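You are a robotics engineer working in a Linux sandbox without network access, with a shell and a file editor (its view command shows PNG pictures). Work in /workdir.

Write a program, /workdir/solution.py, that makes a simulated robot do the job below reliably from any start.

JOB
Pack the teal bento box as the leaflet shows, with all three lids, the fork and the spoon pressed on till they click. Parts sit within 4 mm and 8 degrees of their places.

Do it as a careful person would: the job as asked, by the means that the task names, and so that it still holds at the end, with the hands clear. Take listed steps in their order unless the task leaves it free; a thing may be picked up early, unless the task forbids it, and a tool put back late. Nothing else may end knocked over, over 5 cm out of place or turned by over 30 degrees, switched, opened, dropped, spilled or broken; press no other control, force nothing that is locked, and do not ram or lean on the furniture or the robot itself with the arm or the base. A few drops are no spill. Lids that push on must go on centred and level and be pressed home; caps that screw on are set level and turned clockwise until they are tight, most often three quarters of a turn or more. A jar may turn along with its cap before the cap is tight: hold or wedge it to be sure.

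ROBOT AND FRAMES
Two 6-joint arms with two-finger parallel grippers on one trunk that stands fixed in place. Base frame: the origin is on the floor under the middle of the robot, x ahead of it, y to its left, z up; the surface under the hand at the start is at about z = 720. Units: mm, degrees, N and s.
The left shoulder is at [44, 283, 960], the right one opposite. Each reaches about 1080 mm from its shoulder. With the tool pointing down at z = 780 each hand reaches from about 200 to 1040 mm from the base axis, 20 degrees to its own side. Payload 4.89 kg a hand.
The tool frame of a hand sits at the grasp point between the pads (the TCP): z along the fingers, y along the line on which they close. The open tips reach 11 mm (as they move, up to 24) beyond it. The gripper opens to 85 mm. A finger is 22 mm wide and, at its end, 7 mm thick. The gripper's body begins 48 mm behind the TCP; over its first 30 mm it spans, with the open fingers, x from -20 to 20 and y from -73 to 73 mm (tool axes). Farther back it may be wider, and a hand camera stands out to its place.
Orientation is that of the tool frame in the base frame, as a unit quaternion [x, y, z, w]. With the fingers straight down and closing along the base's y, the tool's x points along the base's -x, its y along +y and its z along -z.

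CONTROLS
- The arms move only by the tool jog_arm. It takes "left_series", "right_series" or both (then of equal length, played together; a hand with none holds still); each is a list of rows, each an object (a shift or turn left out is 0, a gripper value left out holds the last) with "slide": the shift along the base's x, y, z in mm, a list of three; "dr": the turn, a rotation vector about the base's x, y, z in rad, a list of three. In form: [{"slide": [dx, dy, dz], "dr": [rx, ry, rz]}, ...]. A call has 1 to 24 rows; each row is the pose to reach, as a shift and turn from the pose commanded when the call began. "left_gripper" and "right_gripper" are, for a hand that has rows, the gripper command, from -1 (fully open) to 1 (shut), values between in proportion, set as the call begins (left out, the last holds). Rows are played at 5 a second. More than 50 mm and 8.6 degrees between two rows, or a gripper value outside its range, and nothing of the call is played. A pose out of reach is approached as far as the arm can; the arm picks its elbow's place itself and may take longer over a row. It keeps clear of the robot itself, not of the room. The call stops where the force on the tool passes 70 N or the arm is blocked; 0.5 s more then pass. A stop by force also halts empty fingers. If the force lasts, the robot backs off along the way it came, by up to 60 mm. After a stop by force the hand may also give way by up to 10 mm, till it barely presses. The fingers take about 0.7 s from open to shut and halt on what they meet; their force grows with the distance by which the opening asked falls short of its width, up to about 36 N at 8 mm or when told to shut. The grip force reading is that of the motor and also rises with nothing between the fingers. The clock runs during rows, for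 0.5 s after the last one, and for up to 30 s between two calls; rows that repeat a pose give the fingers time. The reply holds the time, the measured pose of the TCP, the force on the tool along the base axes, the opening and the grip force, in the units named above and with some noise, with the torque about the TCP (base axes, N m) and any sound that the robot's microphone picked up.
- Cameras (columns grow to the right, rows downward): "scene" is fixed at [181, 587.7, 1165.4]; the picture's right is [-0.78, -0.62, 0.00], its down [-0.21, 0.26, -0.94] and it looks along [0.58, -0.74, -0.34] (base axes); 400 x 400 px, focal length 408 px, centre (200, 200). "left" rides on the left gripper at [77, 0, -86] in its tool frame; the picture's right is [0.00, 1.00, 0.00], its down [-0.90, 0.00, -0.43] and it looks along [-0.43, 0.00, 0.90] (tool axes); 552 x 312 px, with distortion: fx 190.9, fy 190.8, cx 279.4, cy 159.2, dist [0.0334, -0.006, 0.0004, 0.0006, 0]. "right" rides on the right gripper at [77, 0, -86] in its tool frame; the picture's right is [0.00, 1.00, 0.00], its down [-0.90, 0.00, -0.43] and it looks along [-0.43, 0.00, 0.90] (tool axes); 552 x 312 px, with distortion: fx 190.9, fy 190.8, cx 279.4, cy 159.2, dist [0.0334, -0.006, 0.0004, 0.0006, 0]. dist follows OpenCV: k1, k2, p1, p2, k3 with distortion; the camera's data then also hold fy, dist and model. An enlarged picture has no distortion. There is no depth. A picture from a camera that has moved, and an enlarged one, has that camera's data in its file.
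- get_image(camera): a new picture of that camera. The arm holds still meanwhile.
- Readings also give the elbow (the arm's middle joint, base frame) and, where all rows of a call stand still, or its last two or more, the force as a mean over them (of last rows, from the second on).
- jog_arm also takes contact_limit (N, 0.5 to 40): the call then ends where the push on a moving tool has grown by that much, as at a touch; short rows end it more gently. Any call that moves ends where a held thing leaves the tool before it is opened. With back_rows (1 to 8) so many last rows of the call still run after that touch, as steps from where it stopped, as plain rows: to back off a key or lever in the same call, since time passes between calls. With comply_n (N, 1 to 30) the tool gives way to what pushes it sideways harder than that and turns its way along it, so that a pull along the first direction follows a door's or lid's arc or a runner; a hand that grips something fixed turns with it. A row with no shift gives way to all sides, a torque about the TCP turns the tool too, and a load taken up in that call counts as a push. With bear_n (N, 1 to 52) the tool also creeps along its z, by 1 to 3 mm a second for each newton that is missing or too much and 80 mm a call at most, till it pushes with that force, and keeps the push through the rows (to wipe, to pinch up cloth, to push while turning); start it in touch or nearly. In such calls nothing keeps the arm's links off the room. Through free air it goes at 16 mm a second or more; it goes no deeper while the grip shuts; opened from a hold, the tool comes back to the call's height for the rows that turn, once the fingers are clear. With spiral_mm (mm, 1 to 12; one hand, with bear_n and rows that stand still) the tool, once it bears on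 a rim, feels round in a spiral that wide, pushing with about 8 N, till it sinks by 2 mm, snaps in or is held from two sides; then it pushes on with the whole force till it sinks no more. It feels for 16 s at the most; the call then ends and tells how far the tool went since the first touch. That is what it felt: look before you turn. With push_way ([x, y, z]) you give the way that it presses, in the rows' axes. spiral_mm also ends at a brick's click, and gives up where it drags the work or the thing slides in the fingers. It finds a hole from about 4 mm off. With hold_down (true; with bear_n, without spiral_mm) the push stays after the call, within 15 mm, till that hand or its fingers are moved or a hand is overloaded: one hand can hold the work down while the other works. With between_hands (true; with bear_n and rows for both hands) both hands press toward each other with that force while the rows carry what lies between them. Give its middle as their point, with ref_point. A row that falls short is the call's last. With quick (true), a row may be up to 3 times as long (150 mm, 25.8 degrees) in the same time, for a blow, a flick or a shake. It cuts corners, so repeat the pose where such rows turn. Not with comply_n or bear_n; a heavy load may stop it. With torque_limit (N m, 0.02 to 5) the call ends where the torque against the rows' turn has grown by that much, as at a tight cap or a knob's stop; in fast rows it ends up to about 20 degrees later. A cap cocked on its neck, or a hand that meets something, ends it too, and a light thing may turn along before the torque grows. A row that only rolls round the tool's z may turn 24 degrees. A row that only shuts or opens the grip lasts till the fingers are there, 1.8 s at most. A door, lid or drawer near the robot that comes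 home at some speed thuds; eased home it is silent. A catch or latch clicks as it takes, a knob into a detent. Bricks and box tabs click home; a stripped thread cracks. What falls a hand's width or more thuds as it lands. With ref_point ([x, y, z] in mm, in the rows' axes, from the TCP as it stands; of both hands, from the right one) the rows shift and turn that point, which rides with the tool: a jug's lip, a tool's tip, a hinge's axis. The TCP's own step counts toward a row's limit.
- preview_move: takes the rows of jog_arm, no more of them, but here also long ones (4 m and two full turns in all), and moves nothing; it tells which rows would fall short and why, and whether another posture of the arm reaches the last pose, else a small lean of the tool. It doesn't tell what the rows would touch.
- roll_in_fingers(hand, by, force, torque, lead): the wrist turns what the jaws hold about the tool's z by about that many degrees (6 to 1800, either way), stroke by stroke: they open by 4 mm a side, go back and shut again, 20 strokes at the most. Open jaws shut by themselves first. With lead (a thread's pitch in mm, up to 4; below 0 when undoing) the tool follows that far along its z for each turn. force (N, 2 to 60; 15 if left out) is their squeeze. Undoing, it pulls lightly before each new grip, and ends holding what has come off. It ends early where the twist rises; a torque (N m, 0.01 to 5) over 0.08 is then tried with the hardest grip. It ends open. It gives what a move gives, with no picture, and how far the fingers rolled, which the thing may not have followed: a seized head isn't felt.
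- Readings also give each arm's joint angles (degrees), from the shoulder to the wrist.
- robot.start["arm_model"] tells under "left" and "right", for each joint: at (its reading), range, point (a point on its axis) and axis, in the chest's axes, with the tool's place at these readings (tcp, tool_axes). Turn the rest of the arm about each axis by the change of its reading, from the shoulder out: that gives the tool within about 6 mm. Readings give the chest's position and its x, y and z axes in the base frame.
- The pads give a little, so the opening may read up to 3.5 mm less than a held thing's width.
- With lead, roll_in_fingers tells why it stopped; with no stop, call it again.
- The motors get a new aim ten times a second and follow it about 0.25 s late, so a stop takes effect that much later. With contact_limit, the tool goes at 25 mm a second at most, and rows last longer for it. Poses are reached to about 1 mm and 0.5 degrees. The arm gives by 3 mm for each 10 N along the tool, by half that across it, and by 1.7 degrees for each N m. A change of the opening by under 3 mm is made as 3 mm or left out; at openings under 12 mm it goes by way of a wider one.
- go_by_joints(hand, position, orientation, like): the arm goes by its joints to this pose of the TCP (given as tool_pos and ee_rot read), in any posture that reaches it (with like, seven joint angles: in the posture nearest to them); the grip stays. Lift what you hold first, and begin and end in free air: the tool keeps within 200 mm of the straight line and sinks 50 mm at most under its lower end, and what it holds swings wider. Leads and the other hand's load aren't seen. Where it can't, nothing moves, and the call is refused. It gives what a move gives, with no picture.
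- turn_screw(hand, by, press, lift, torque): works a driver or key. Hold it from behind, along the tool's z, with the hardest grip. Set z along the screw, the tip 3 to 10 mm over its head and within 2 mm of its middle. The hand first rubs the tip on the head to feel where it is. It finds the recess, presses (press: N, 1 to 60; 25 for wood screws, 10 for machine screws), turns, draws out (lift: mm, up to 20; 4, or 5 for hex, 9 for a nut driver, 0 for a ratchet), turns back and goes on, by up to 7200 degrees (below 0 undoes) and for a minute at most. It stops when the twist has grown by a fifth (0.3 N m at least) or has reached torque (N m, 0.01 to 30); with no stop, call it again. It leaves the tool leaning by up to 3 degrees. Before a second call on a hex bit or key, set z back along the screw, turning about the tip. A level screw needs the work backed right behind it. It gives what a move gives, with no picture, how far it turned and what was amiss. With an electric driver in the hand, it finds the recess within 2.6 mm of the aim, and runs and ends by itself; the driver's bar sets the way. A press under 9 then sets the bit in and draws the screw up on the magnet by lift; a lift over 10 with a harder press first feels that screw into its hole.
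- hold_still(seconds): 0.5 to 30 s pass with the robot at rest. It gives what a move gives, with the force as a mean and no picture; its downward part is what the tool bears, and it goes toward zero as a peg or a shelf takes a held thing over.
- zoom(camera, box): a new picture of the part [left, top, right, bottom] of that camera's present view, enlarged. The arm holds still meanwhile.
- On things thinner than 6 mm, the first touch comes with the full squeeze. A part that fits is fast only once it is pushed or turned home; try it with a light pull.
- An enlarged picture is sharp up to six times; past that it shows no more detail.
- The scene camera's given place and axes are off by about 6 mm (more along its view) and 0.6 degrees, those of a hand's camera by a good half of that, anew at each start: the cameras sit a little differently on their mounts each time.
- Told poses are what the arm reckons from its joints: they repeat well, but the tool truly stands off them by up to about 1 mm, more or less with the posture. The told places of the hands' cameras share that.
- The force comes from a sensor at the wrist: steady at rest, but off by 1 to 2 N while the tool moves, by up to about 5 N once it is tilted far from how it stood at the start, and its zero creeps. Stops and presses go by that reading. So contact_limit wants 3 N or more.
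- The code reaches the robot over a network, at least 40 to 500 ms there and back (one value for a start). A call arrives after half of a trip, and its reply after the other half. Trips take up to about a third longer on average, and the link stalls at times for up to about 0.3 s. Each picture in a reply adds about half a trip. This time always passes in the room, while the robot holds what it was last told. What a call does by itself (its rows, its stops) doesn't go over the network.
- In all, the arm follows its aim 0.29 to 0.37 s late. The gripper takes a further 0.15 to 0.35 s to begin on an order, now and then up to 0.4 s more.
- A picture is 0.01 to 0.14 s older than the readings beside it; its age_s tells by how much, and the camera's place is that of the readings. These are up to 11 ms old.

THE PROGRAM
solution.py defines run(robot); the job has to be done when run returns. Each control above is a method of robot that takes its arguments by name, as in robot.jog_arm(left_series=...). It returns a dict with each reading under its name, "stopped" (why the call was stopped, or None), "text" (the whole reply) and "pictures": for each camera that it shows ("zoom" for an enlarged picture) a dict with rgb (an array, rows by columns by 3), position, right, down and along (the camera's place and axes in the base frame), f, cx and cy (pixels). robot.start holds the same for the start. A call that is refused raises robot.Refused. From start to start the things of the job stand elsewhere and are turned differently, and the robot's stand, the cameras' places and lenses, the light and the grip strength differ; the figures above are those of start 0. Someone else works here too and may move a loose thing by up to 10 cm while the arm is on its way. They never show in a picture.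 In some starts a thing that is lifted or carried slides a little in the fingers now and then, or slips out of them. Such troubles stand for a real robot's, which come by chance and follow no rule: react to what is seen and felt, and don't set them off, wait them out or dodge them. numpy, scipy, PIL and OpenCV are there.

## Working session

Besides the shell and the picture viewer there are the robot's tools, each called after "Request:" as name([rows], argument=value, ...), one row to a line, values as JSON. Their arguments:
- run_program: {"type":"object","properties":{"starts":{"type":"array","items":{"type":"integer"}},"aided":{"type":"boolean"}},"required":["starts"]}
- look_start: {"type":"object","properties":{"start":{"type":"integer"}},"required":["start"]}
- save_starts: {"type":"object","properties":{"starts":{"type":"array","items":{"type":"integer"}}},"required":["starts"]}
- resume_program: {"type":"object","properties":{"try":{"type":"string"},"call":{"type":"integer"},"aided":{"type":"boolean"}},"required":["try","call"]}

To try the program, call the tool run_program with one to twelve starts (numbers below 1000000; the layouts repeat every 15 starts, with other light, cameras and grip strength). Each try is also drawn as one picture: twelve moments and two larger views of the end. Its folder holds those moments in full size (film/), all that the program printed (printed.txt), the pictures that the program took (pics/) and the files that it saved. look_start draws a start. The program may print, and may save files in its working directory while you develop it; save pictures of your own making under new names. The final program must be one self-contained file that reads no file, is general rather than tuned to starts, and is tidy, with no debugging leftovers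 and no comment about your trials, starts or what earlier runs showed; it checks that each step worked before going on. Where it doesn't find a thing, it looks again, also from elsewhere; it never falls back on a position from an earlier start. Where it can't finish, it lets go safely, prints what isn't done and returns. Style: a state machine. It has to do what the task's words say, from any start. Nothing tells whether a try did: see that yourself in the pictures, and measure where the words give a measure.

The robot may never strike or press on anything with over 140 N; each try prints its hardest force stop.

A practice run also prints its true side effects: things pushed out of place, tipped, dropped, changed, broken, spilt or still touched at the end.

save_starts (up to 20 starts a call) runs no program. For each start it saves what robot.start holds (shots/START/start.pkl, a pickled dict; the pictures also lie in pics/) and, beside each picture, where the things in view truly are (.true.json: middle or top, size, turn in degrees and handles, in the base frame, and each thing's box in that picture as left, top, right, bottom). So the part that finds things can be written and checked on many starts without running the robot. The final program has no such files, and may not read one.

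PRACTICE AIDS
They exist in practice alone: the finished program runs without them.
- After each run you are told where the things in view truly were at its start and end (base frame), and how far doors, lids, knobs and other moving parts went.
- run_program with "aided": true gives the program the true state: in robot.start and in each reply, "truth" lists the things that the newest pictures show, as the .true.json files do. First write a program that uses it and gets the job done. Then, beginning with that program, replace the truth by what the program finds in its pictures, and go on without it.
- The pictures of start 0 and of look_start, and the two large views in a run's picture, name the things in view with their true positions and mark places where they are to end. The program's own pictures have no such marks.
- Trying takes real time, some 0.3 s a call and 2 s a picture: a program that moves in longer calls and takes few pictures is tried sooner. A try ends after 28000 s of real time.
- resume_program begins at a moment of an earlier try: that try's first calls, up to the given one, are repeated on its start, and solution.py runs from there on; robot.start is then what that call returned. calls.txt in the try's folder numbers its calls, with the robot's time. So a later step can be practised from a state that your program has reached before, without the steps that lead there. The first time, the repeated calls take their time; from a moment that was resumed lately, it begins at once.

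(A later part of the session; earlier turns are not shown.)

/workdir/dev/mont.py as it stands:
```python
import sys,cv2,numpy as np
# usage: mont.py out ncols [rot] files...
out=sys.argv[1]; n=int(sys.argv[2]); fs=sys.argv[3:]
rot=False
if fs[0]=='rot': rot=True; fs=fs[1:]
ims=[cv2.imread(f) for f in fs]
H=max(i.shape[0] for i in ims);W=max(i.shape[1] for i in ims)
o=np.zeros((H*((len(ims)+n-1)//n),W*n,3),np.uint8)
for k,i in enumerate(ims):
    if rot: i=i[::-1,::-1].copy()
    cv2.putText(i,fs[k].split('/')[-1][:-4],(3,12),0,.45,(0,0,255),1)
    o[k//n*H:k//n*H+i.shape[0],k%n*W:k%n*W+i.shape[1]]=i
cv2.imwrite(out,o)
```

Request:
run_program(starts=[0])

```text
start 0: the program ran to its end; ended at 68 s after 52 calls; force stops 0; side effects: none; picture: runs/007_start0/film.png
truly, at the start (base frame, mm): green box divider middle [817.0, 215.0, 747.0], turned -90.0 degrees; green box divider middle [817.0, 180.0, 747.0], turned -90.0 degrees; tofu spread pot middle [937.0, 151.0, 739.0], turned 167.0 degrees; pepper spread pot middle [895.0, 61.0, 743.0], turned -179.0 degrees; green broccoli cup middle [699.0, 211.0, 747.0], turned -168.0 degrees; yellow carrot cup middle [817.0, -12.0, 747.0], turned -21.0 degrees; pinwheel wrap middle [652.0, 137.0, 742.0], turned 86.0 degrees; red food pick middle [606.0, -187.0, 735.0], turned 97.0 degrees; pinwheel wrap middle [631.0, 55.0, 742.0], turned 63.0 degrees; red food pick middle [699.0, 17.0, 735.0], turned 34.0 degrees; blue ice pack middle [664.0, -265.0, 738.0], turned -104.0 degrees; purple pot lid middle [795.0, 101.0, 734.0], turned -39.0 degrees; purple pot lid middle [622.0, -41.0, 734.0], turned -10.0 degrees; green bento lid middle [825.0, -448.0, 746.0], turned 83.0 degrees; orange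 lunch fork middle [697.0, -456.0, 741.0], turned -90.0 degrees; pink lunch spoon middle [637.0, -456.0, 741.0], turned -90.0 degrees
truly, at the end (base frame, mm): green box divider middle [817.0, 215.0, 747.0], turned -90.0 degrees; green box divider middle [817.0, 180.0, 747.0], turned -90.0 degrees; tofu spread pot middle [937.0, 151.0, 739.0], turned 167.0 degrees; pepper spread pot middle [895.0, 61.0, 743.0], turned -179.0 degrees; green broccoli cup middle [699.0, 211.0, 747.0], turned -168.0 degrees; yellow carrot cup middle [817.0, -12.0, 747.0], turned -21.0 degrees; pinwheel wrap middle [652.0, 137.0, 742.0], turned 86.0 degrees; red food pick middle [606.0, -187.0, 735.0], turned 97.0 degrees; pinwheel wrap middle [631.0, 55.0, 742.0], turned 63.0 degrees; red food pick middle [699.0, 17.0, 735.0], turned 34.0 degrees; blue ice pack middle [664.0, -265.0, 738.0], turned -104.0 degrees; purple pot lid middle [795.0, 101.0, 734.0], turned -39.0 degrees; purple pot lid middle [622.0, -41.0, 734.0], turned -10.0 degrees; green bento lid middle [825.0, -448.0, 746.0], turned 83.0 degrees; orange lunch fork middle [697.0, -456.0, 741.0], turned -90.0 degrees; pink lunch spoon middle [637.0, -456.0, 741.0], turned -90.0 degrees
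, 0.0, 39.3, 85.2, 88.7, 7.4]
right -> [ 764.1 -176.   906.3] [764.4, -176.6, 906.6] None [0.2, -0.6, 0.0] 85.1 [9.5, 34.1, 0.0, 86.1, 134.9, 92.6, 9.6]
right -> [ 807.  -189.   950.2] [807.4, -188.6, 950.8] None [0.0, 0.4, -0.4] 85.1 [7.3, 42.5, 0.0, 59.4, 101.9, 89.9, -82.8]
right -> [ 807.  -163.   950.2] [807.1, -174.8, 950.3] None [-0.2, -0.3, -0.3] 85.1 [8.4, 43.0, 0.0, 58.6, 101.8, 90.1, -175.4]
right -> [ 885.2 -212.   847.3] [807.1, -174.8, 950.3] None [-0.1, -0.1, -0.4] 85.1 [8.4, 43.0, 0.0, 58.6, 101.8, 90.1, -175.4]
right -> [ 779.  -212.   835.3] [807.1, -173.4, 949.3] None [0.0, 0.0, -0.2] 85.1 [8.5, 43.1, 0.0, 58.5, 101.8, 90.1, -175.3]
right -> [ 882.  -215.2  847.3] [807.1, -173.5, 949.3] None [0.1, 0.0, -0.1] 85.1 [8.5, 43.1, 0.0, 58.5, 101.8, 90.1, -175.3]
right -> [ 763.7 -248.   829.2] [806.6, -172.6, 948.4] None [-0.3, 0.0, -0.3] 85.1 [8.8, 43.3, 0.0, 58.3, 101.6, 90.8, -175.0]
right -> [ 852.2 -448.   904.8] [807.2, -172.1, 948.6] None [-0.1, -0.3, -0.3] 85.1 [8.8, 43.4, 0.0, 58.1, 101.5, 90.8, -175.5]
right -> [ 768.6 -448.   896.9] [806.6, -172.7, 948.2] None [-0.2, -0.4, -0.3] 85.1 [8.8, 43.3, 0.0, 58.3, 101.7, 90.7, -175.5]
right -> [ 825.  -495.6  939.9] [824.8, -495.0, 939.7] None [0.3, 0.4, 0.0] 85.1 [-18.7, 41.6, 0.0, 62.2, 100.4, 80.5, -109.0]
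right -> [ 825.  -435.   945.2] [825.2, -470.2, 942.0] None [0.2, 0.1, -0.4] 85.1 [-15.3, 43.7, 0.0, 57.3, 94.7, 85.2, -175.4]
right -> [ 870.  -433.6  824. ] [870.5, -433.4, 823.9] None [0.8, -0.2, 0.0] 85.1 [-18.8, 55.5, 0.0, 56.8, 101.6, 61.9, -111.5]
right -> [ 870.  -373.2  811.9] [870.1, -372.9, 812.8] None [-0.1, -0.3, -0.2] 85.1 [-1.7, 54.8, 0.0, 59.2, 114.7, 104.9, -92.0]
right -> [ 710.5 -456.   837.8] [710.0, -456.3, 837.0] None [0.3, 0.1, -0.4] 85.1 [-13.8, 38.5, 0.0, 81.7, 105.7, 93.5, -13.4]
right -> [ 629.3 -456.   840.3] [629.9, -456.1, 840.5] None [0.7, -0.7, 0.1] 85.1 [-21.8, 22.6, 0.0, 130.1, 180.4, 79.4, -18.9]
right -> [ 650.8 -187.   801.9] [650.4, -186.6, 801.8] None [0.4, 0.4, -0.5] 85.1 [8.6, 38.8, 0.0, 87.2, 111.2, 88.0, 8.2]
right -> [ 597.4 -187.   815. ] [597.4, -186.8, 815.1] None [0.4, -0.5, -0.2] 85.1 [12.4, 27.5, 0.0, 123.9, 175.8, 95.1, 11.2]
right -> [ 600. -187.  900.] [599.3, -187.5, 899.8] None [0.2, 0.2, -0.2] 85.1 [10.0, 19.9, 0.0, 103.9, 124.1, 89.7, 9.9]
-1 85.1 0.1
-0.5 64.3 0.1
0 42.2 0.0
0.3 30.4 0.0
0.6 17.3 0.2
1 0.0 26.5
right -> [560. -87. 900.] [560.2, -86.7, 899.8] None [0.4, -0.1, -0.4] 0.0 [20.8, 21.8, 0.0, 100.9, 122.4, 90.0, 72.8]
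```

```bash
cd /workdir; cat > dev/h1.py <<'EOF'
import numpy as np, cv2, pickle, math
from scipy.spatial.transform import Rotation as Rot
DOWN=np.array([[-1.,0,0],[0,1,0],[0,0,-1]])
def Rz(d): return Rot.from_euler('z',d,degrees=True).as_matrix()
def Ry(d): return Rot.from_euler('y',d,degrees=True).as_matrix()
def Rx(d): return Rot.from_euler('x',d,degrees=True).as_matrix()
def unit(v): return v/np.linalg.norm(v)
def frame(h,p,z):
    s=1 if h=='left' else -1
    W=p-241.7*z-np.array([60,420*s,960.])
    phi=math.atan2(W[1],W[0])+s*math.asin(134/math.hypot(W[0],W[1]))
    er=np.array([math.cos(phi),math.sin(phi),0]); el=np.array([-er[1],er[0],0])
    a=unit(np.cross(z,el))
    return s,W,phi,er,el,a
def ik(h,p,R):
    z=R[:,2]; s,W,phi,er,el,a=frame(h,np.array(p,float),z)
    J=W-100*a; r,zz=J@er,J[2]; D=math.hypot(r,zz)
    c=(D*D-425**2-392**2)/(2*425*392)
    e=math.acos(min(1,c)); q2=math.atan2(r,zz)-math.atan2(392*math.sin(e),425+392*math.cos(e))
    q4=q2+e+math.pi/2-math.atan2(a@er,a[2])
    q5=math.acos(np.clip(s*z@el,-1,1))
    b=np.cross(a,z); q6=s*math.atan2(-R[:,0]@b,-R[:,0]@a)
    return np.degrees([-s*phi,q2,e,q4,q5,q6]),817-D
def withroll(h,p,z,q6):
    s,W,phi,er,el,a=frame(h,p,z); t=math.radians(q6*s)
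    x=-(math.cos(t)*a+math.sin(t)*np.cross(a,z))
    return np.stack([x,np.cross(z,x),z],1)
class X:
    def __init__(s,robot):
        s.r=robot; s.last=robot.start; s.n=0; s.pics={}
    def pose(s,h): return np.array(s.last[h+'_tool_pos']),Rot.from_quat(s.last[h+'_ee_rot']).as_matrix()
    def move(s,h,p,R,step=40,quiet=False,**kw):
        p=np.array(p,float)
        while True:
            p0,R0=s.pose(h)
            q0,q1=ik(h,p0,R0)[0][5],ik(h,p,R)[0][5]
            d=p-p0; ang=np.degrees(math.acos(min(1,R0[:,2]@R[:,2])))
            n=max(1,int(math.ceil(max(np.linalg.norm(d)/step,(ang+abs(q1-q0)+np.linalg.norm(d)/10)/8))))
            rows=[]
            for i in range(1,min(n,24)+1):
                t=i/n; Ri=withroll(h,p0+d*t,unit(R0[:,2]*(1-t)+R[:,2]*t),q0+(q1-q0)*t)
                rows.append({'slide':list(d*t),'dr':list(Rot.from_matrix(Ri@R0.T).as_rotvec())})
            s.last=s.r.jog_arm(**{h+'_series':rows},**kw)
            if n<=24 or s.last['stopped']: break
        if not quiet: print(h,'->',np.round(p,1),np.round(s.pose(h)[0]-p,1),s.last['stopped'],s.last[h+'_contact_force'],s.last[h+'_grip_width'])
        return s.last
    def keep(s,name,pic):
        pic=dict(pic); pic['state']={k:v for k,v in s.last.items() if k!='pictures'}
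        s.pics[name]=pic
        cv2.imwrite(name+'.png',np.asarray(pic['rgb'])[...,::-1])
        pickle.dump(s.pics,open('pics.pkl','wb'))
    def img(s,name,cam):
        s.keep(name,s.r.get_image(camera=cam)['pictures'][cam])
    def zoom(s,name,cam,box):
        s.keep(name,s.r.zoom(camera=cam,box=box)['pictures']['zoom'])
EOF
python3 - <<'EOF'
import sys; sys.path.insert(0,'/workdir/dev')
from h1 import *
np.set_printoptions(precision=1,suppress=True)
print(ik('right',[870.5,-433.4,823.9],Rz(90)@Ry(-30)@DOWN),'[-18.8, 55.5, 56.8, 101.6, 61.9, -111.5]')
print(ik('right',[629.9,-456.1,840.5],Ry(-30)@DOWN),'[-21.8, 22.6, 130.1, 180.4, 79.4, -18.9]')
print(ik('left',[820,140,820],Rz(90)@DOWN),'[10.7, 52.8, 60.6, 113.4, 89.9, 100.4]')
R=Rz(50)@Ry(-30)@DOWN;p=np.array([800,100,800.]);print(withroll('left',p,R[:,2],ik('left',p,R)[0][5])-R)
EOF
cat dev/h1.py > solution.py; cat >> solution.py <<'EOF'
def run(robot):
    x=X(robot)
    x.move('left',[650,350,1000],DOWN)
    c=np.array([807,-176,750.])
    def view(name,c,yaw,tilt,dist,box,h='right'):
        R=Rz(yaw)@Ry(tilt)@DOWN
        al=R@np.array([-0.30,0,0.954])
        p=c-al*dist-R@np.array([77,0,-86.])
        x.move(h,p,R,quiet=True); x.zoom(name,h,box)
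    view('b0',c,0,10,260,[160,66,400,202])
    view('b1',c,0,-15,260,[160,66,400,202])
    view('b2',c,90,0,300,[140,40,420,198])
    view('b3',c,-90,0,300,[140,40,420,198])
    view('b4',c,180-10,-10,300,[140,40,420,198])
    view('s0',c+[75,-36,0],0,-10,190,[240,110,320,156])
    view('s1',c+[-75,-36,0],0,17,190,[240,110,320,156])
    view('s2',c+[75,-36,0],-90,-10,190,[240,110,320,156])
    view('r0',c+[-38,-72,-18],0,-15,190,[230,105,330,162])
    l=np.array([825,-448,745.])
    view('l0',l,0,10,260,[160,66,400,202])
    view('l1',l,0,-20,260,[160,66,400,202])
    view('l2',l,90,-10,300,[140,40,420,198])
    view('l3',l,-90,0,300,[140,40,420,198])
    view('c0',l+[45,30,0],90,-30,170,[230,105,330,162])
    view('c1',l+[45,30,0],90,15,170,[230,105,330,162])
    view('f0',np.array([667,-456,741.]),0,15,200,[190,80,370,182])
    view('f1',np.array([667,-456,741.]),0,-30,200,[190,80,370,182])
    view('p0',np.array([606,-187,735.]),0,15,170,[240,110,320,156])
    view('p1',np.array([606,-187,735.]),0,-25,170,[240,110,320,156])
    x.move('right',[600,-187,900],DOWN)
    for g in (-1,-.5,0,.3,.6,1):
        r=robot.jog_arm(right_series=[{}]*4,right_gripper=g); x.last=r
        x.zoom('g%d'%int(g*10+10),'right',[170,160,390,284])
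    # look at the right hand with the left camera
    x.move('right',[650,-60,950],DOWN)
    x.move('left',[650,130,900],Rz(-90)@Ry(-65)@DOWN)
    x.img('hs','left')
    x.move('right',[650,-60,950],Rz(90)@DOWN)
    x.img('hf','left')
    x.last=robot.jog_arm(right_series=[{}]*4,right_gripper=-.3)
    x.img('hg','left')
EOF
```

```text
(array([ -18.8,   55.4,   57. ,  101.9,  118.3, -111.5]), 98.9187876987977) [-18.8, 55.5, 56.8, 101.6, 61.9, -111.5]
(array([-21.9,  22.7, 130.3, 181.2, 100.7, -19.2]), 472.3978019354172) [-21.8, 22.6, 130.1, 180.4, 79.4, -18.9]
(array([ 10.7,  52.8,  60.4, 113.3,  90. , 100.7]), 110.86150289103921) [10.7, 52.8, 60.6, 113.4, 89.9, 100.4]
[[ 0. -0.  0.]
 [-0. -0.  0.]
 [ 0. -0.  0.]]
```

Request:
run_program(starts=[0])

```text
start 0: the program ran to its end; ended at 120 s after 63 calls; force stops 0; side effects: none; picture: runs/008_start0/film.png
truly, at the start (base frame, mm): green box divider middle [817.0, 215.0, 747.0], turned -90.0 degrees; green box divider middle [817.0, 180.0, 747.0], turned -90.0 degrees; tofu spread pot middle [937.0, 151.0, 739.0], turned 167.0 degrees; pepper spread pot middle [895.0, 61.0, 743.0], turned -179.0 degrees; green broccoli cup middle [699.0, 211.0, 747.0], turned -168.0 degrees; yellow carrot cup middle [817.0, -12.0, 747.0], turned -21.0 degrees; pinwheel wrap middle [652.0, 137.0, 742.0], turned 86.0 degrees; red food pick middle [606.0, -187.0, 735.0], turned 97.0 degrees; pinwheel wrap middle [631.0, 55.0, 742.0], turned 63.0 degrees; red food pick middle [699.0, 17.0, 735.0], turned 34.0 degrees; blue ice pack middle [664.0, -265.0, 738.0], turned -104.0 degrees; purple pot lid middle [795.0, 101.0, 734.0], turned -39.0 degrees; purple pot lid middle [622.0, -41.0, 734.0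], turned -10.0 degrees; green bento lid middle [825.0, -448.0, 746.0], turned 83.0 degrees; orange lunch fork middle [697.0, -456.0, 741.0], turned -90.0 degrees; pink lunch spoon middle [637.0, -456.0, 741.0], turned -90.0 degrees
truly, at the end (base frame, mm): green box divider middle [817.0, 215.0, 747.0], turned -90.0 degrees; green box divider middle [817.0, 180.0, 747.0], turned -90.0 degrees; tofu spread pot middle [937.0, 151.0, 739.0], turned 167.0 degrees; pepper spread pot middle [895.0, 61.0, 743.0], turned -179.0 degrees; green broccoli cup middle [699.0, 211.0, 747.0], turned -168.0 degrees; yellow carrot cup middle [817.0, -12.0, 747.0], turned -21.0 degrees; pinwheel wrap middle [652.0, 137.0, 742.0], turned 86.0 degrees; red food pick middle [606.0, -187.0, 735.0], turned 97.0 degrees; pinwheel wrap middle [631.0, 55.0, 742.0], turned 63.0 degrees; red food pick middle [699.0, 17.0, 735.0], turned 34.0 degrees; blue ice pack middle [664.0, -265.0, 738.0], turned -104.0 degrees; purple pot lid middle [795.0, 101.0, 734.0], turned -39.0 degrees; purple pot lid middle [622.0, -41.0, 734.0], turned -10.0 degrees; green bento lid middle [825.0, -448.0, 746.0], turned 83.0 degrees; orange lunch fork middle [697.0, -456.0, 741.0], turned -90.0 degrees; pink lunch spoon middle [637.0, -456.0, 741.0], turned -90.0 degrees
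left -> [ 650.  350. 1000.] [ 0.1  0.2 -0.1] None [0.7, -0.6, -0.1] 85.1
right -> [ 600. -187.  900.] [0.  0.  0.2] None [0.1, 0.1, -0.4] 85.1
right -> [650. -60. 950.] [-0.3  0.6  0.4] None [-0.3, -0.1, 0.1] 0.0
left -> [650. 130. 900.] [ 0.4 -0.2 -0.3] None [1.3, -0.1, -0.6] 85.1
right -> [650. -60. 950.] [ 0.3 -0.2 -0.1] None [0.2, 0.3, -0.2] 0.0
```

```bash
cd /workdir/runs/008_start0; python3 ../../dev/mont.py /tmp/m.png 3 b0.png b1.png b2.png b3.png b4.png s0.png s1.png s2.png r0.png l0.png l1.png l2.png;  python3 ../../dev/mont.py /tmp/m2.png 3 l3.png c0.png c1.png f0.png f1.png p0.png p1.png g0.png g10.png g20.png hs.png hf.png
```

```text
(no output)
```

View /tmp/m.png

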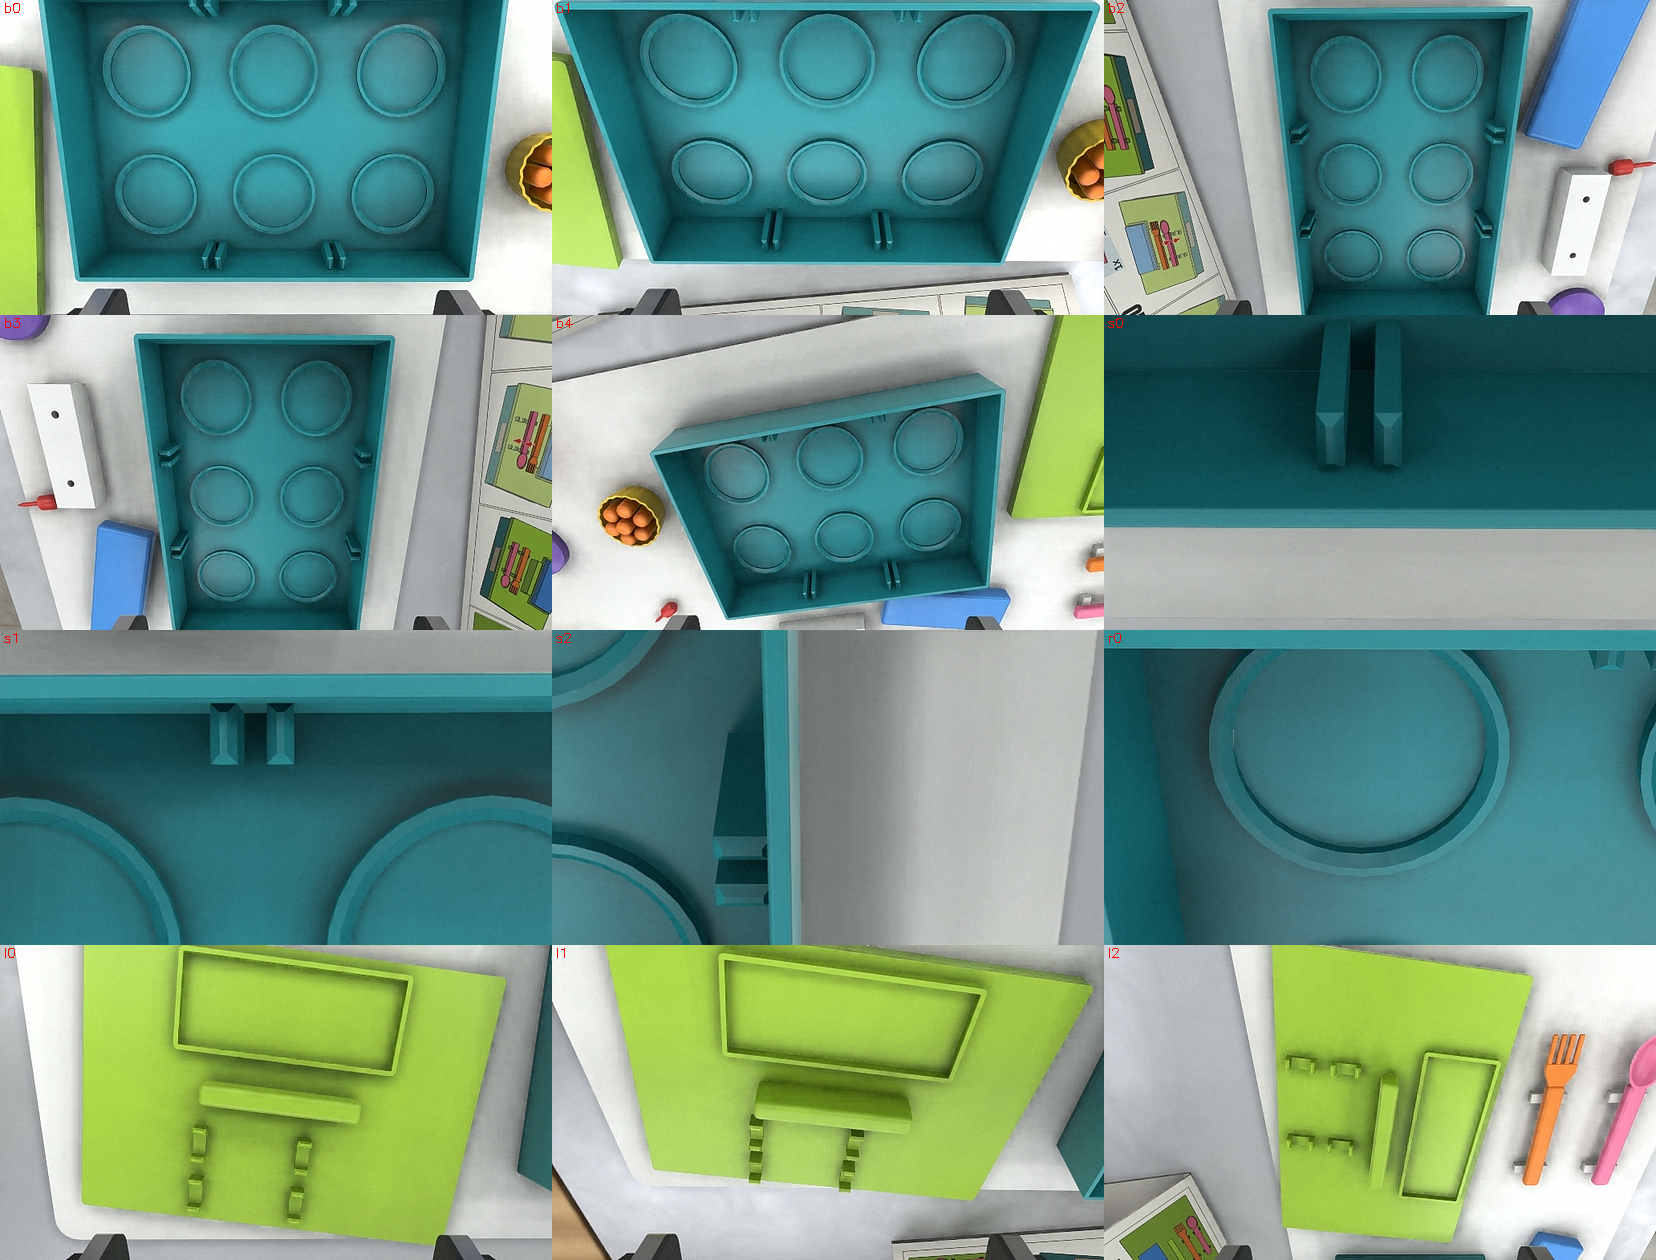

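View /tmp/m2.png

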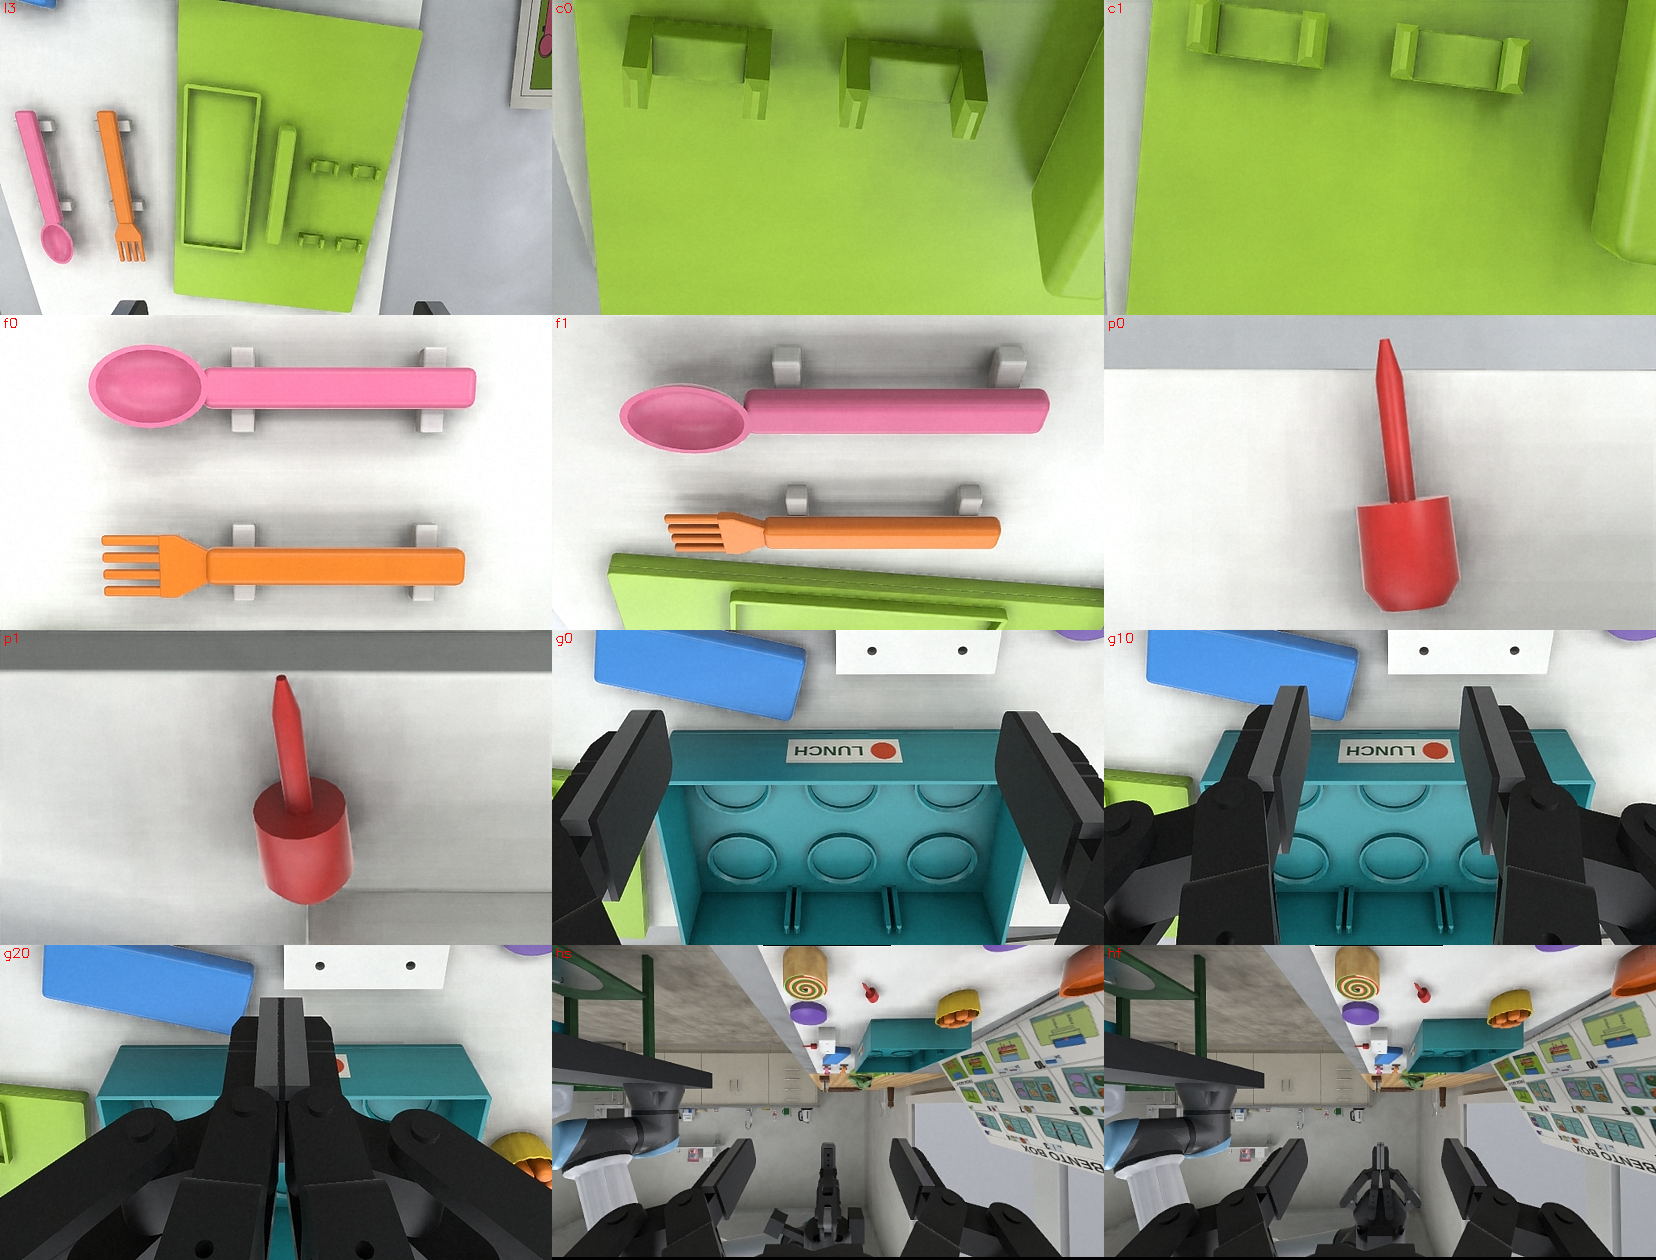

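```bash
cd /workdir; cat dev/h1.py > solution.py; cat >> solution.py <<'EOF'
def run(robot):
    x=X(robot)
    f=[t for t in robot.start['truth'] if 'fork' in t['name']][0]['centre']
    o=np.array([f[0]+120,f[1]+300,729.])
    T={(t['name'],tuple(t['centre'])):t for t in robot.start['truth']}
    c=o+[-10,-20,25]
    def view(h,name,c,yaw,tilt,dist,box):
        for k in range(30):
            R=Rz(yaw)@Ry(tilt)@DOWN
            al=R@np.array([-0.30,0,0.954])
            p=c-al*dist-R@np.array([77,0,-86.])
            if ik(h,p,R)[1]>12: break
            tilt-=3
        if ik(h,p,R)[1]<12: print('skip',name); return
        x.move(h,p,R,quiet=True); x.zoom(name,h,box)
    x.move('left',[550,400,1000],DOWN,quiet=True)
    for h,sg in(('right',-1),('left',1)):
        view(h,h[0]+'b0',c,0,0,300,[150,60,410,207])
        view(h,h[0]+'b1',c,-sg*80,0,330,[140,40,420,198])
        view(h,h[0]+'b2',c,sg*70,0,330,[140,40,420,198])
        view(h,h[0]+'b3',c,-sg*30,-25,280,[140,40,420,198])
        view(h,h[0]+'s0',o+[-160,0,0],0,5,330,[130,40,430,210])
        view(h,h[0]+'s1',o+[-160,sg*270,0],0,5,330,[130,40,430,210])
        view(h,h[0]+'s2',o+[30,sg*270,0],0,5,330,[130,40,430,210])
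        x.move(h,[550,sg*400,1000],DOWN,quiet=True)
    x.zoom('full','left',[0,0,552,312])
    pickle.dump(list(T.values()),open('truth.pkl','wb'))
EOF
```

```text
(no output)
```

Request:
run_program(starts=[0,3,6,9,10,13], aided=true)

```text
start 0: the program ran to its end; ended at 54 s after 30 calls; force stops 0; side effects: none; picture: runs/009_start0/film.png
truly, at the start (base frame, mm): green box divider middle [817.0, 215.0, 747.0], turned -90.0 degrees; green box divider middle [817.0, 180.0, 747.0], turned -90.0 degrees; tofu spread pot middle [937.0, 151.0, 739.0], turned 167.0 degrees; pepper spread pot middle [895.0, 61.0, 743.0], turned -179.0 degrees; green broccoli cup middle [699.0, 211.0, 747.0], turned -168.0 degrees; yellow carrot cup middle [817.0, -12.0, 747.0], turned -21.0 degrees; pinwheel wrap middle [652.0, 137.0, 742.0], turned 86.0 degrees; red food pick middle [606.0, -187.0, 735.0], turned 97.0 degrees; pinwheel wrap middle [631.0, 55.0, 742.0], turned 63.0 degrees; red food pick middle [699.0, 17.0, 735.0], turned 34.0 degrees; blue ice pack middle [664.0, -265.0, 738.0], turned -104.0 degrees; purple pot lid middle [795.0, 101.0, 734.0], turned -39.0 degrees; purple pot lid middle [622.0, -41.0, 734.0], turned -10.0 degrees; green bento lid middle [825.0, -448.0, 746.0], turned 83.0 degrees; orange lunch fork middle [697.0, -456.0, 741.0], turned -90.0 degrees; pink lunch spoon middle [637.0, -456.0, 741.0], turned -90.0 degrees
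truly, at the end (base frame, mm): green box divider middle [817.0, 215.0, 747.0], turned -90.0 degrees; green box divider middle [817.0, 180.0, 747.0], turned -90.0 degrees; tofu spread pot middle [937.0, 151.0, 739.0], turned 167.0 degrees; pepper spread pot middle [895.0, 61.0, 743.0], turned -179.0 degrees; green broccoli cup middle [699.0, 211.0, 747.0], turned -168.0 degrees; yellow carrot cup middle [817.0, -12.0, 747.0], turned -21.0 degrees; pinwheel wrap middle [652.0, 137.0, 742.0], turned 86.0 degrees; red food pick middle [606.0, -187.0, 735.0], turned 97.0 degrees; pinwheel wrap middle [631.0, 55.0, 742.0], turned 63.0 degrees; red food pick middle [699.0, 17.0, 735.0], turned 34.0 degrees; blue ice pack middle [664.0, -265.0, 738.0], turned -104.0 degrees; purple pot lid middle [795.0, 101.0, 734.0], turned -39.0 degrees; purple pot lid middle [622.0, -41.0, 734.0], turned -10.0 degrees; green bento lid middle [825.0, -448.0, 746.0], turned 83.0 degrees; orange lunch fork middle [697.0, -456.0, 741.0], turned -90.0 degrees; pink lunch spoon middle [637.0, -456.0, 741.0], turned -90.0 degrees
skip lb2

start 3: the program ran to its end; ended at 45 s after 30 calls; force stops 0; side effects: none; picture: runs/009_start3/film.png
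truly, at the start (base frame, mm): green box divider middle [817.0, 315.0, 747.0], turned -90.0 degrees; green box divider middle [817.0, 280.0, 747.0], turned -90.0 degrees; tofu spread pot middle [935.0, 203.0, 739.0], turned 64.0 degrees; pepper spread pot middle [877.0, 115.0, 743.0], turned -90.0 degrees; green broccoli cup middle [790.0, 229.0, 747.0], turned -61.0 degrees; yellow carrot cup middle [653.0, 279.0, 747.0], turned 172.0 degrees; pinwheel wrap middle [708.0, 134.0, 742.0], turned 92.0 degrees; red food pick middle [817.0, 121.0, 735.0], turned -127.0 degrees; pinwheel wrap middle [581.0, 254.0, 739.0], turned 21.0 degrees; red food pick middle [790.0, 61.0, 735.0], turned 173.0 degrees; blue ice pack middle [614.0, -195.0, 738.0], turned 57.0 degrees; purple pot lid middle [586.0, -45.0, 732.0], turned -91.0 degrees; purple pot lid middle [616.0, 93.0, 734.0], turned -103.0 degrees; green bento lid middle [829.0, -360.0, 746.0], turned -90.0 degrees; orange lunch fork middle [697.0, -356.0, 741.0], turned -90.0 degrees; pink lunch spoon middle [637.0, -356.0, 741.0], turned -90.0 degrees
truly, at the end (base frame, mm): green box divider middle [817.0, 315.0, 747.0], turned -90.0 degrees; green box divider middle [817.0, 280.0, 747.0], turned -90.0 degrees; tofu spread pot middle [935.0, 203.0, 739.0], turned 64.0 degrees; pepper spread pot middle [877.0, 115.0, 743.0], turned -90.0 degrees; green broccoli cup middle [790.0, 229.0, 747.0], turned -61.0 degrees; yellow carrot cup middle [653.0, 279.0, 747.0], turned 172.0 degrees; pinwheel wrap middle [708.0, 134.0, 742.0], turned 92.0 degrees; red food pick middle [817.0, 121.0, 735.0], turned -127.0 degrees; pinwheel wrap middle [581.0, 254.0, 739.0], turned 21.0 degrees; red food pick middle [790.0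, 61.0, 735.0], turned 173.0 degrees; blue ice pack middle [614.0, -195.0, 738.0], turned 57.0 degrees; purple pot lid middle [586.0, -45.0, 732.0], turned -91.0 degrees; purple pot lid middle [616.0, 93.0, 734.0], turned -103.0 degrees; green bento lid middle [829.0, -360.0, 746.0], turned -90.0 degrees; orange lunch fork middle [697.0, -356.0, 741.0], turned -90.0 degrees; pink lunch spoon middle [637.0, -356.0, 741.0], turned -90.0 degrees
skip lb2

start 6: the program ran to its end; ended at 44 s after 28 calls; force stops 0; side effects: none; picture: runs/009_start6/film.png
truly, at the start (base frame, mm): green box divider middle [917.0, 215.0, 747.0], turned -90.0 degrees; green box divider middle [917.0, 180.0, 747.0], turned -90.0 degrees; tofu spread pot middle [675.0, 141.0, 739.0], turned -138.0 degrees; pepper spread pot middle [817.0, -4.0, 743.0], turned 139.0 degrees; green broccoli cup middle [882.0, 75.0, 747.0], turned -76.0 degrees; yellow carrot cup middle [763.0, 193.0, 747.0], turned 20.0 degrees; pinwheel wrap middle [893.0, -12.0, 742.0], turned -22.0 degrees; red food pick middle [919.0, -321.0, 735.0], turned 115.0 degrees; pinwheel wrap middle [702.0, -138.0, 742.0], turned -95.0 degrees; red food pick middle [753.0, 102.0, 735.0], turned 10.0 degrees; blue ice pack middle [746.0, -270.0, 738.0], turned -54.0 degrees; purple pot lid middle [998.0, 39.0, 734.0], turned 92.0 degrees; purple pot lid middle [678.0, -23.0, 731.0], turned -84.0 degrees; green bento lid middle [924.0, -518.0, 746.0], turned -99.0 degrees; orange lunch fork middle [797.0, -456.0, 741.0], turned -90.0 degrees; pink lunch spoon middle [737.0, -456.0, 741.0], turned -90.0 degrees
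truly, at the end (base frame, mm): green box divider middle [917.0, 215.0, 747.0], turned -90.0 degrees; green box divider middle [917.0, 180.0, 747.0], turned -90.0 degrees; tofu spread pot middle [675.0, 141.0, 739.0], turned -138.0 degrees; pepper spread pot middle [817.0, -4.0, 743.0], turned 139.0 degrees; green broccoli cup middle [882.0, 75.0, 747.0], turned -76.0 degrees; yellow carrot cup middle [763.0, 193.0, 747.0], turned 20.0 degrees; pinwheel wrap middle [893.0, -12.0, 742.0], turned -22.0 degrees; red food pick middle [919.0, -321.0, 735.0], turned 115.0 degrees; pinwheel wrap middle [702.0, -138.0, 742.0], turned -95.0 degrees; red food pick middle [753.0, 102.0, 735.0], turned 10.0 degrees; blue ice pack middle [746.0, -270.0, 738.0], turned -54.0 degrees; purple pot lid middle [998.0, 39.0, 734.0], turned 92.0 degrees; purple pot lid middle [678.0, -23.0, 731.0], turned -84.0 degrees; green bento lid middle [924.0, -518.0, 746.0], turned -99.0 degrees; orange lunch fork middle [797.0, -456.0, 741.0], turned -90.0 degrees; pink lunch spoon middle [737.0, -456.0, 741.0], turned -90.0 degrees
skip rb2
skip lb2

start 9: the program ran to its end; ended at 42 s after 28 calls; force stops 0; side effects: none; picture: runs/009_start9/film.png
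truly, at the start (base frame, mm): green box divider middle [917.0, 365.0, 747.0], turned -90.0 degrees; green box divider middle [917.0, 330.0, 747.0], turned -90.0 degrees; tofu spread pot middle [1015.0, 264.0, 743.0], turned -62.0 degrees; pepper spread pot middle [1001.0, 178.0, 743.0], turned 75.0 degrees; green broccoli cup middle [897.0, 260.0, 747.0], turned -90.0 degrees; yellow carrot cup middle [908.0, 144.0, 747.0], turned -161.0 degrees; pinwheel wrap middle [817.0, 260.0, 742.0], turned -90.0 degrees; red food pick middle [692.0, 144.0, 735.0], turned 82.0 degrees; pinwheel wrap middle [825.0, 148.0, 742.0], turned -137.0 degrees; red food pick middle [693.0, 97.0, 735.0], turned 102.0 degrees; blue ice pack middle [696.0, -21.0, 738.0], turned -98.0 degrees; purple pot lid middle [743.0, 269.0, 734.0], turned -104.0 degrees; purple pot lid middle [800.0, 397.0, 732.0], turned 94.0 degrees; green bento lid middle [970.0, -387.0, 746.0], turned -34.0 degrees; orange lunch fork middle [797.0, -306.0, 741.0], turned -90.0 degrees; pink lunch spoon middle [737.0, -306.0, 741.0], turned -90.0 degrees
truly, at the end (base frame, mm): green box divider middle [917.0, 365.0, 747.0], turned -90.0 degrees; green box divider middle [917.0, 330.0, 747.0], turned -90.0 degrees; tofu spread pot middle [1015.0, 264.0, 743.0], turned -62.0 degrees; pepper spread pot middle [1001.0, 178.0, 743.0], turned 75.0 degrees; green broccoli cup middle [897.0, 260.0, 747.0], turned -90.0 degrees; yellow carrot cup middle [908.0, 144.0, 747.0], turned -161.0 degrees; pinwheel wrap middle [817.0, 260.0, 742.0], turned -90.0 degrees; red food pick middle [692.0, 144.0, 735.0], turned 82.0 degrees; pinwheel wrap middle [825.0, 148.0, 742.0], turned -137.0 degrees; red food pick middle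 [693.0, 97.0, 735.0], turned 102.0 degrees; blue ice pack middle [696.0, -21.0, 738.0], turned -98.0 degrees; purple pot lid middle [743.0, 269.0, 734.0], turned -104.0 degrees; purple pot lid middle [800.0, 397.0, 732.0], turned 94.0 degrees; green bento lid middle [970.0, -387.0, 746.0], turned -34.0 degrees; orange lunch fork middle [797.0, -306.0, 741.0], turned -90.0 degrees; pink lunch spoon middle [737.0, -306.0, 741.0], turned -90.0 degrees
skip rb2
skip lb2

start 10: the program ran to its end; ended at 49 s after 28 calls; force stops 0; side effects: none; picture: runs/009_start10/film.png
truly, at the start (base frame, mm): green box divider middle [867.0, 365.0, 747.0], turned -90.0 degrees; green box divider middle [867.0, 330.0, 747.0], turned -90.0 degrees; tofu spread pot middle [969.0, 266.0, 743.0], turned -18.0 degrees; pepper spread pot middle [923.0, 178.0, 743.0], turned 37.0 degrees; green broccoli cup middle [756.0, 205.0, 747.0], turned -81.0 degrees; yellow carrot cup middle [847.0, 210.0, 747.0], turned 176.0 degrees; pinwheel wrap middle [752.0, 354.0, 742.0], turned -110.0 degrees; red food pick middle [655.0, 292.0, 735.0], turned 77.0 degrees; pinwheel wrap middle [631.0, -93.0, 739.0], turned 61.0 degrees; red food pick middle [705.0, -117.0, 735.0], turned -25.0 degrees; blue ice pack middle [834.0, -209.0, 738.0], turned 173.0 degrees; purple pot lid middle [643.0, 45.0, 734.0], turned 20.0 degrees; purple pot lid middle [647.0, 147.0, 734.0], turned 46.0 degrees; green bento lid middle [942.0, -378.0, 745.0], turned -159.0 degrees; orange lunch fork middle [747.0, -306.0, 741.0], turned -90.0 degrees; pink lunch spoon middle [687.0, -306.0, 741.0], turned -90.0 degrees
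truly, at the end (base frame, mm): green box divider middle [867.0, 365.0, 747.0], turned -90.0 degrees; green box divider middle [867.0, 330.0, 747.0], turned -90.0 degrees; tofu spread pot middle [969.0, 266.0, 743.0], turned -18.0 degrees; pepper spread pot middle [923.0, 178.0, 743.0], turned 37.0 degrees; green broccoli cup middle [756.0, 205.0, 747.0], turned -81.0 degrees; yellow carrot cup middle [847.0, 210.0, 747.0], turned 176.0 degrees; pinwheel wrap middle [752.0, 354.0, 742.0], turned -110.0 degrees; red food pick middle [655.0, 292.0, 735.0], turned 77.0 degrees; pinwheel wrap middle [631.0, -93.0, 739.0], turned 61.0 degrees; red food pick middle [705.0, -117.0, 735.0], turned -25.0 degrees; blue ice pack middle [834.0, -209.0, 738.0], turned 173.0 degrees; purple pot lid middle [643.0, 45.0, 734.0], turned 20.0 degrees; purple pot lid middle [647.0, 147.0, 734.0], turned 46.0 degrees; green bento lid middle [942.0, -378.0, 745.0], turned -159.0 degrees; orange lunch fork middle [747.0, -306.0, 741.0], turned -90.0 degrees; pink lunch spoon middle [687.0, -306.0, 741.0], turned -90.0 degrees
skip rb2
skip lb2

start 13: the program ran to its end; ended at 57 s after 30 calls; force stops 0; side effects: none; picture: runs/009_start13/film.png
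truly, at the start (base frame, mm): green box divider middle [817.0, 265.0, 747.0], turned -90.0 degrees; green box divider middle [817.0, 230.0, 747.0], turned -90.0 degrees; tofu spread pot middle [931.0, 179.0, 740.0], turned -85.0 degrees; pepper spread pot middle [909.0, 61.0, 743.0], turned -84.0 degrees; green broccoli cup middle [797.0, 160.0, 747.0], turned -90.0 degrees; yellow carrot cup middle [619.0, 29.0, 747.0], turned -144.0 degrees; pinwheel wrap middle [723.0, 190.0, 742.0], turned -79.0 degrees; red food pick middle [821.0, 55.0, 735.0], turned -38.0 degrees; pinwheel wrap middle [703.0, 252.0, 742.0], turned 103.0 degrees; red food pick middle [584.0, 178.0, 726.0], turned -1.0 degrees; blue ice pack middle [636.0, -212.0, 738.0], turned -46.0 degrees; purple pot lid middle [645.0, 175.0, 734.0], turned 107.0 degrees; purple pot lid middle [717.0, 43.0, 734.0], turned 162.0 degrees; green bento lid middle [822.0, -467.0, 746.0], turned 83.0 degrees; orange lunch fork middle [697.0, -406.0, 741.0], turned -90.0 degrees; pink lunch spoon middle [637.0, -406.0, 741.0], turned -90.0 degrees
truly, at the end (base frame, mm): green box divider middle [817.0, 265.0, 747.0], turned -90.0 degrees; green box divider middle [817.0, 230.0, 747.0], turned -90.0 degrees; tofu spread pot middle [931.0, 179.0, 740.0], turned -85.0 degrees; pepper spread pot middle [909.0, 61.0, 743.0], turned -84.0 degrees; green broccoli cup middle [797.0, 160.0, 747.0], turned -90.0 degrees; yellow carrot cup middle [619.0, 29.0, 747.0], turned -144.0 degrees; pinwheel wrap middle [723.0, 190.0, 742.0], turned -79.0 degrees; red food pick middle [821.0, 55.0, 735.0], turned -38.0 degrees; pinwheel wrap middle [703.0, 252.0, 742.0], turned 103.0 degrees; red food pick middle [584.0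, 178.0, 726.0], turned -1.0 degrees; blue ice pack middle [636.0, -212.0, 738.0], turned -46.0 degrees; purple pot lid middle [645.0, 175.0, 734.0], turned 107.0 degrees; purple pot lid middle [717.0, 43.0, 734.0], turned 162.0 degrees; green bento lid middle [822.0, -467.0, 746.0], turned 83.0 degrees; orange lunch fork middle [697.0, -406.0, 741.0], turned -90.0 degrees; pink lunch spoon middle [637.0, -406.0, 741.0], turned -90.0 degrees
skip lb2
```

```bash
cd /workdir
python3 dev/mont.py /tmp/m.png 3 rot runs/009_start{3,6,9,13}/{ls1,ls2,rs0}.png
```

```text
(no output)
```

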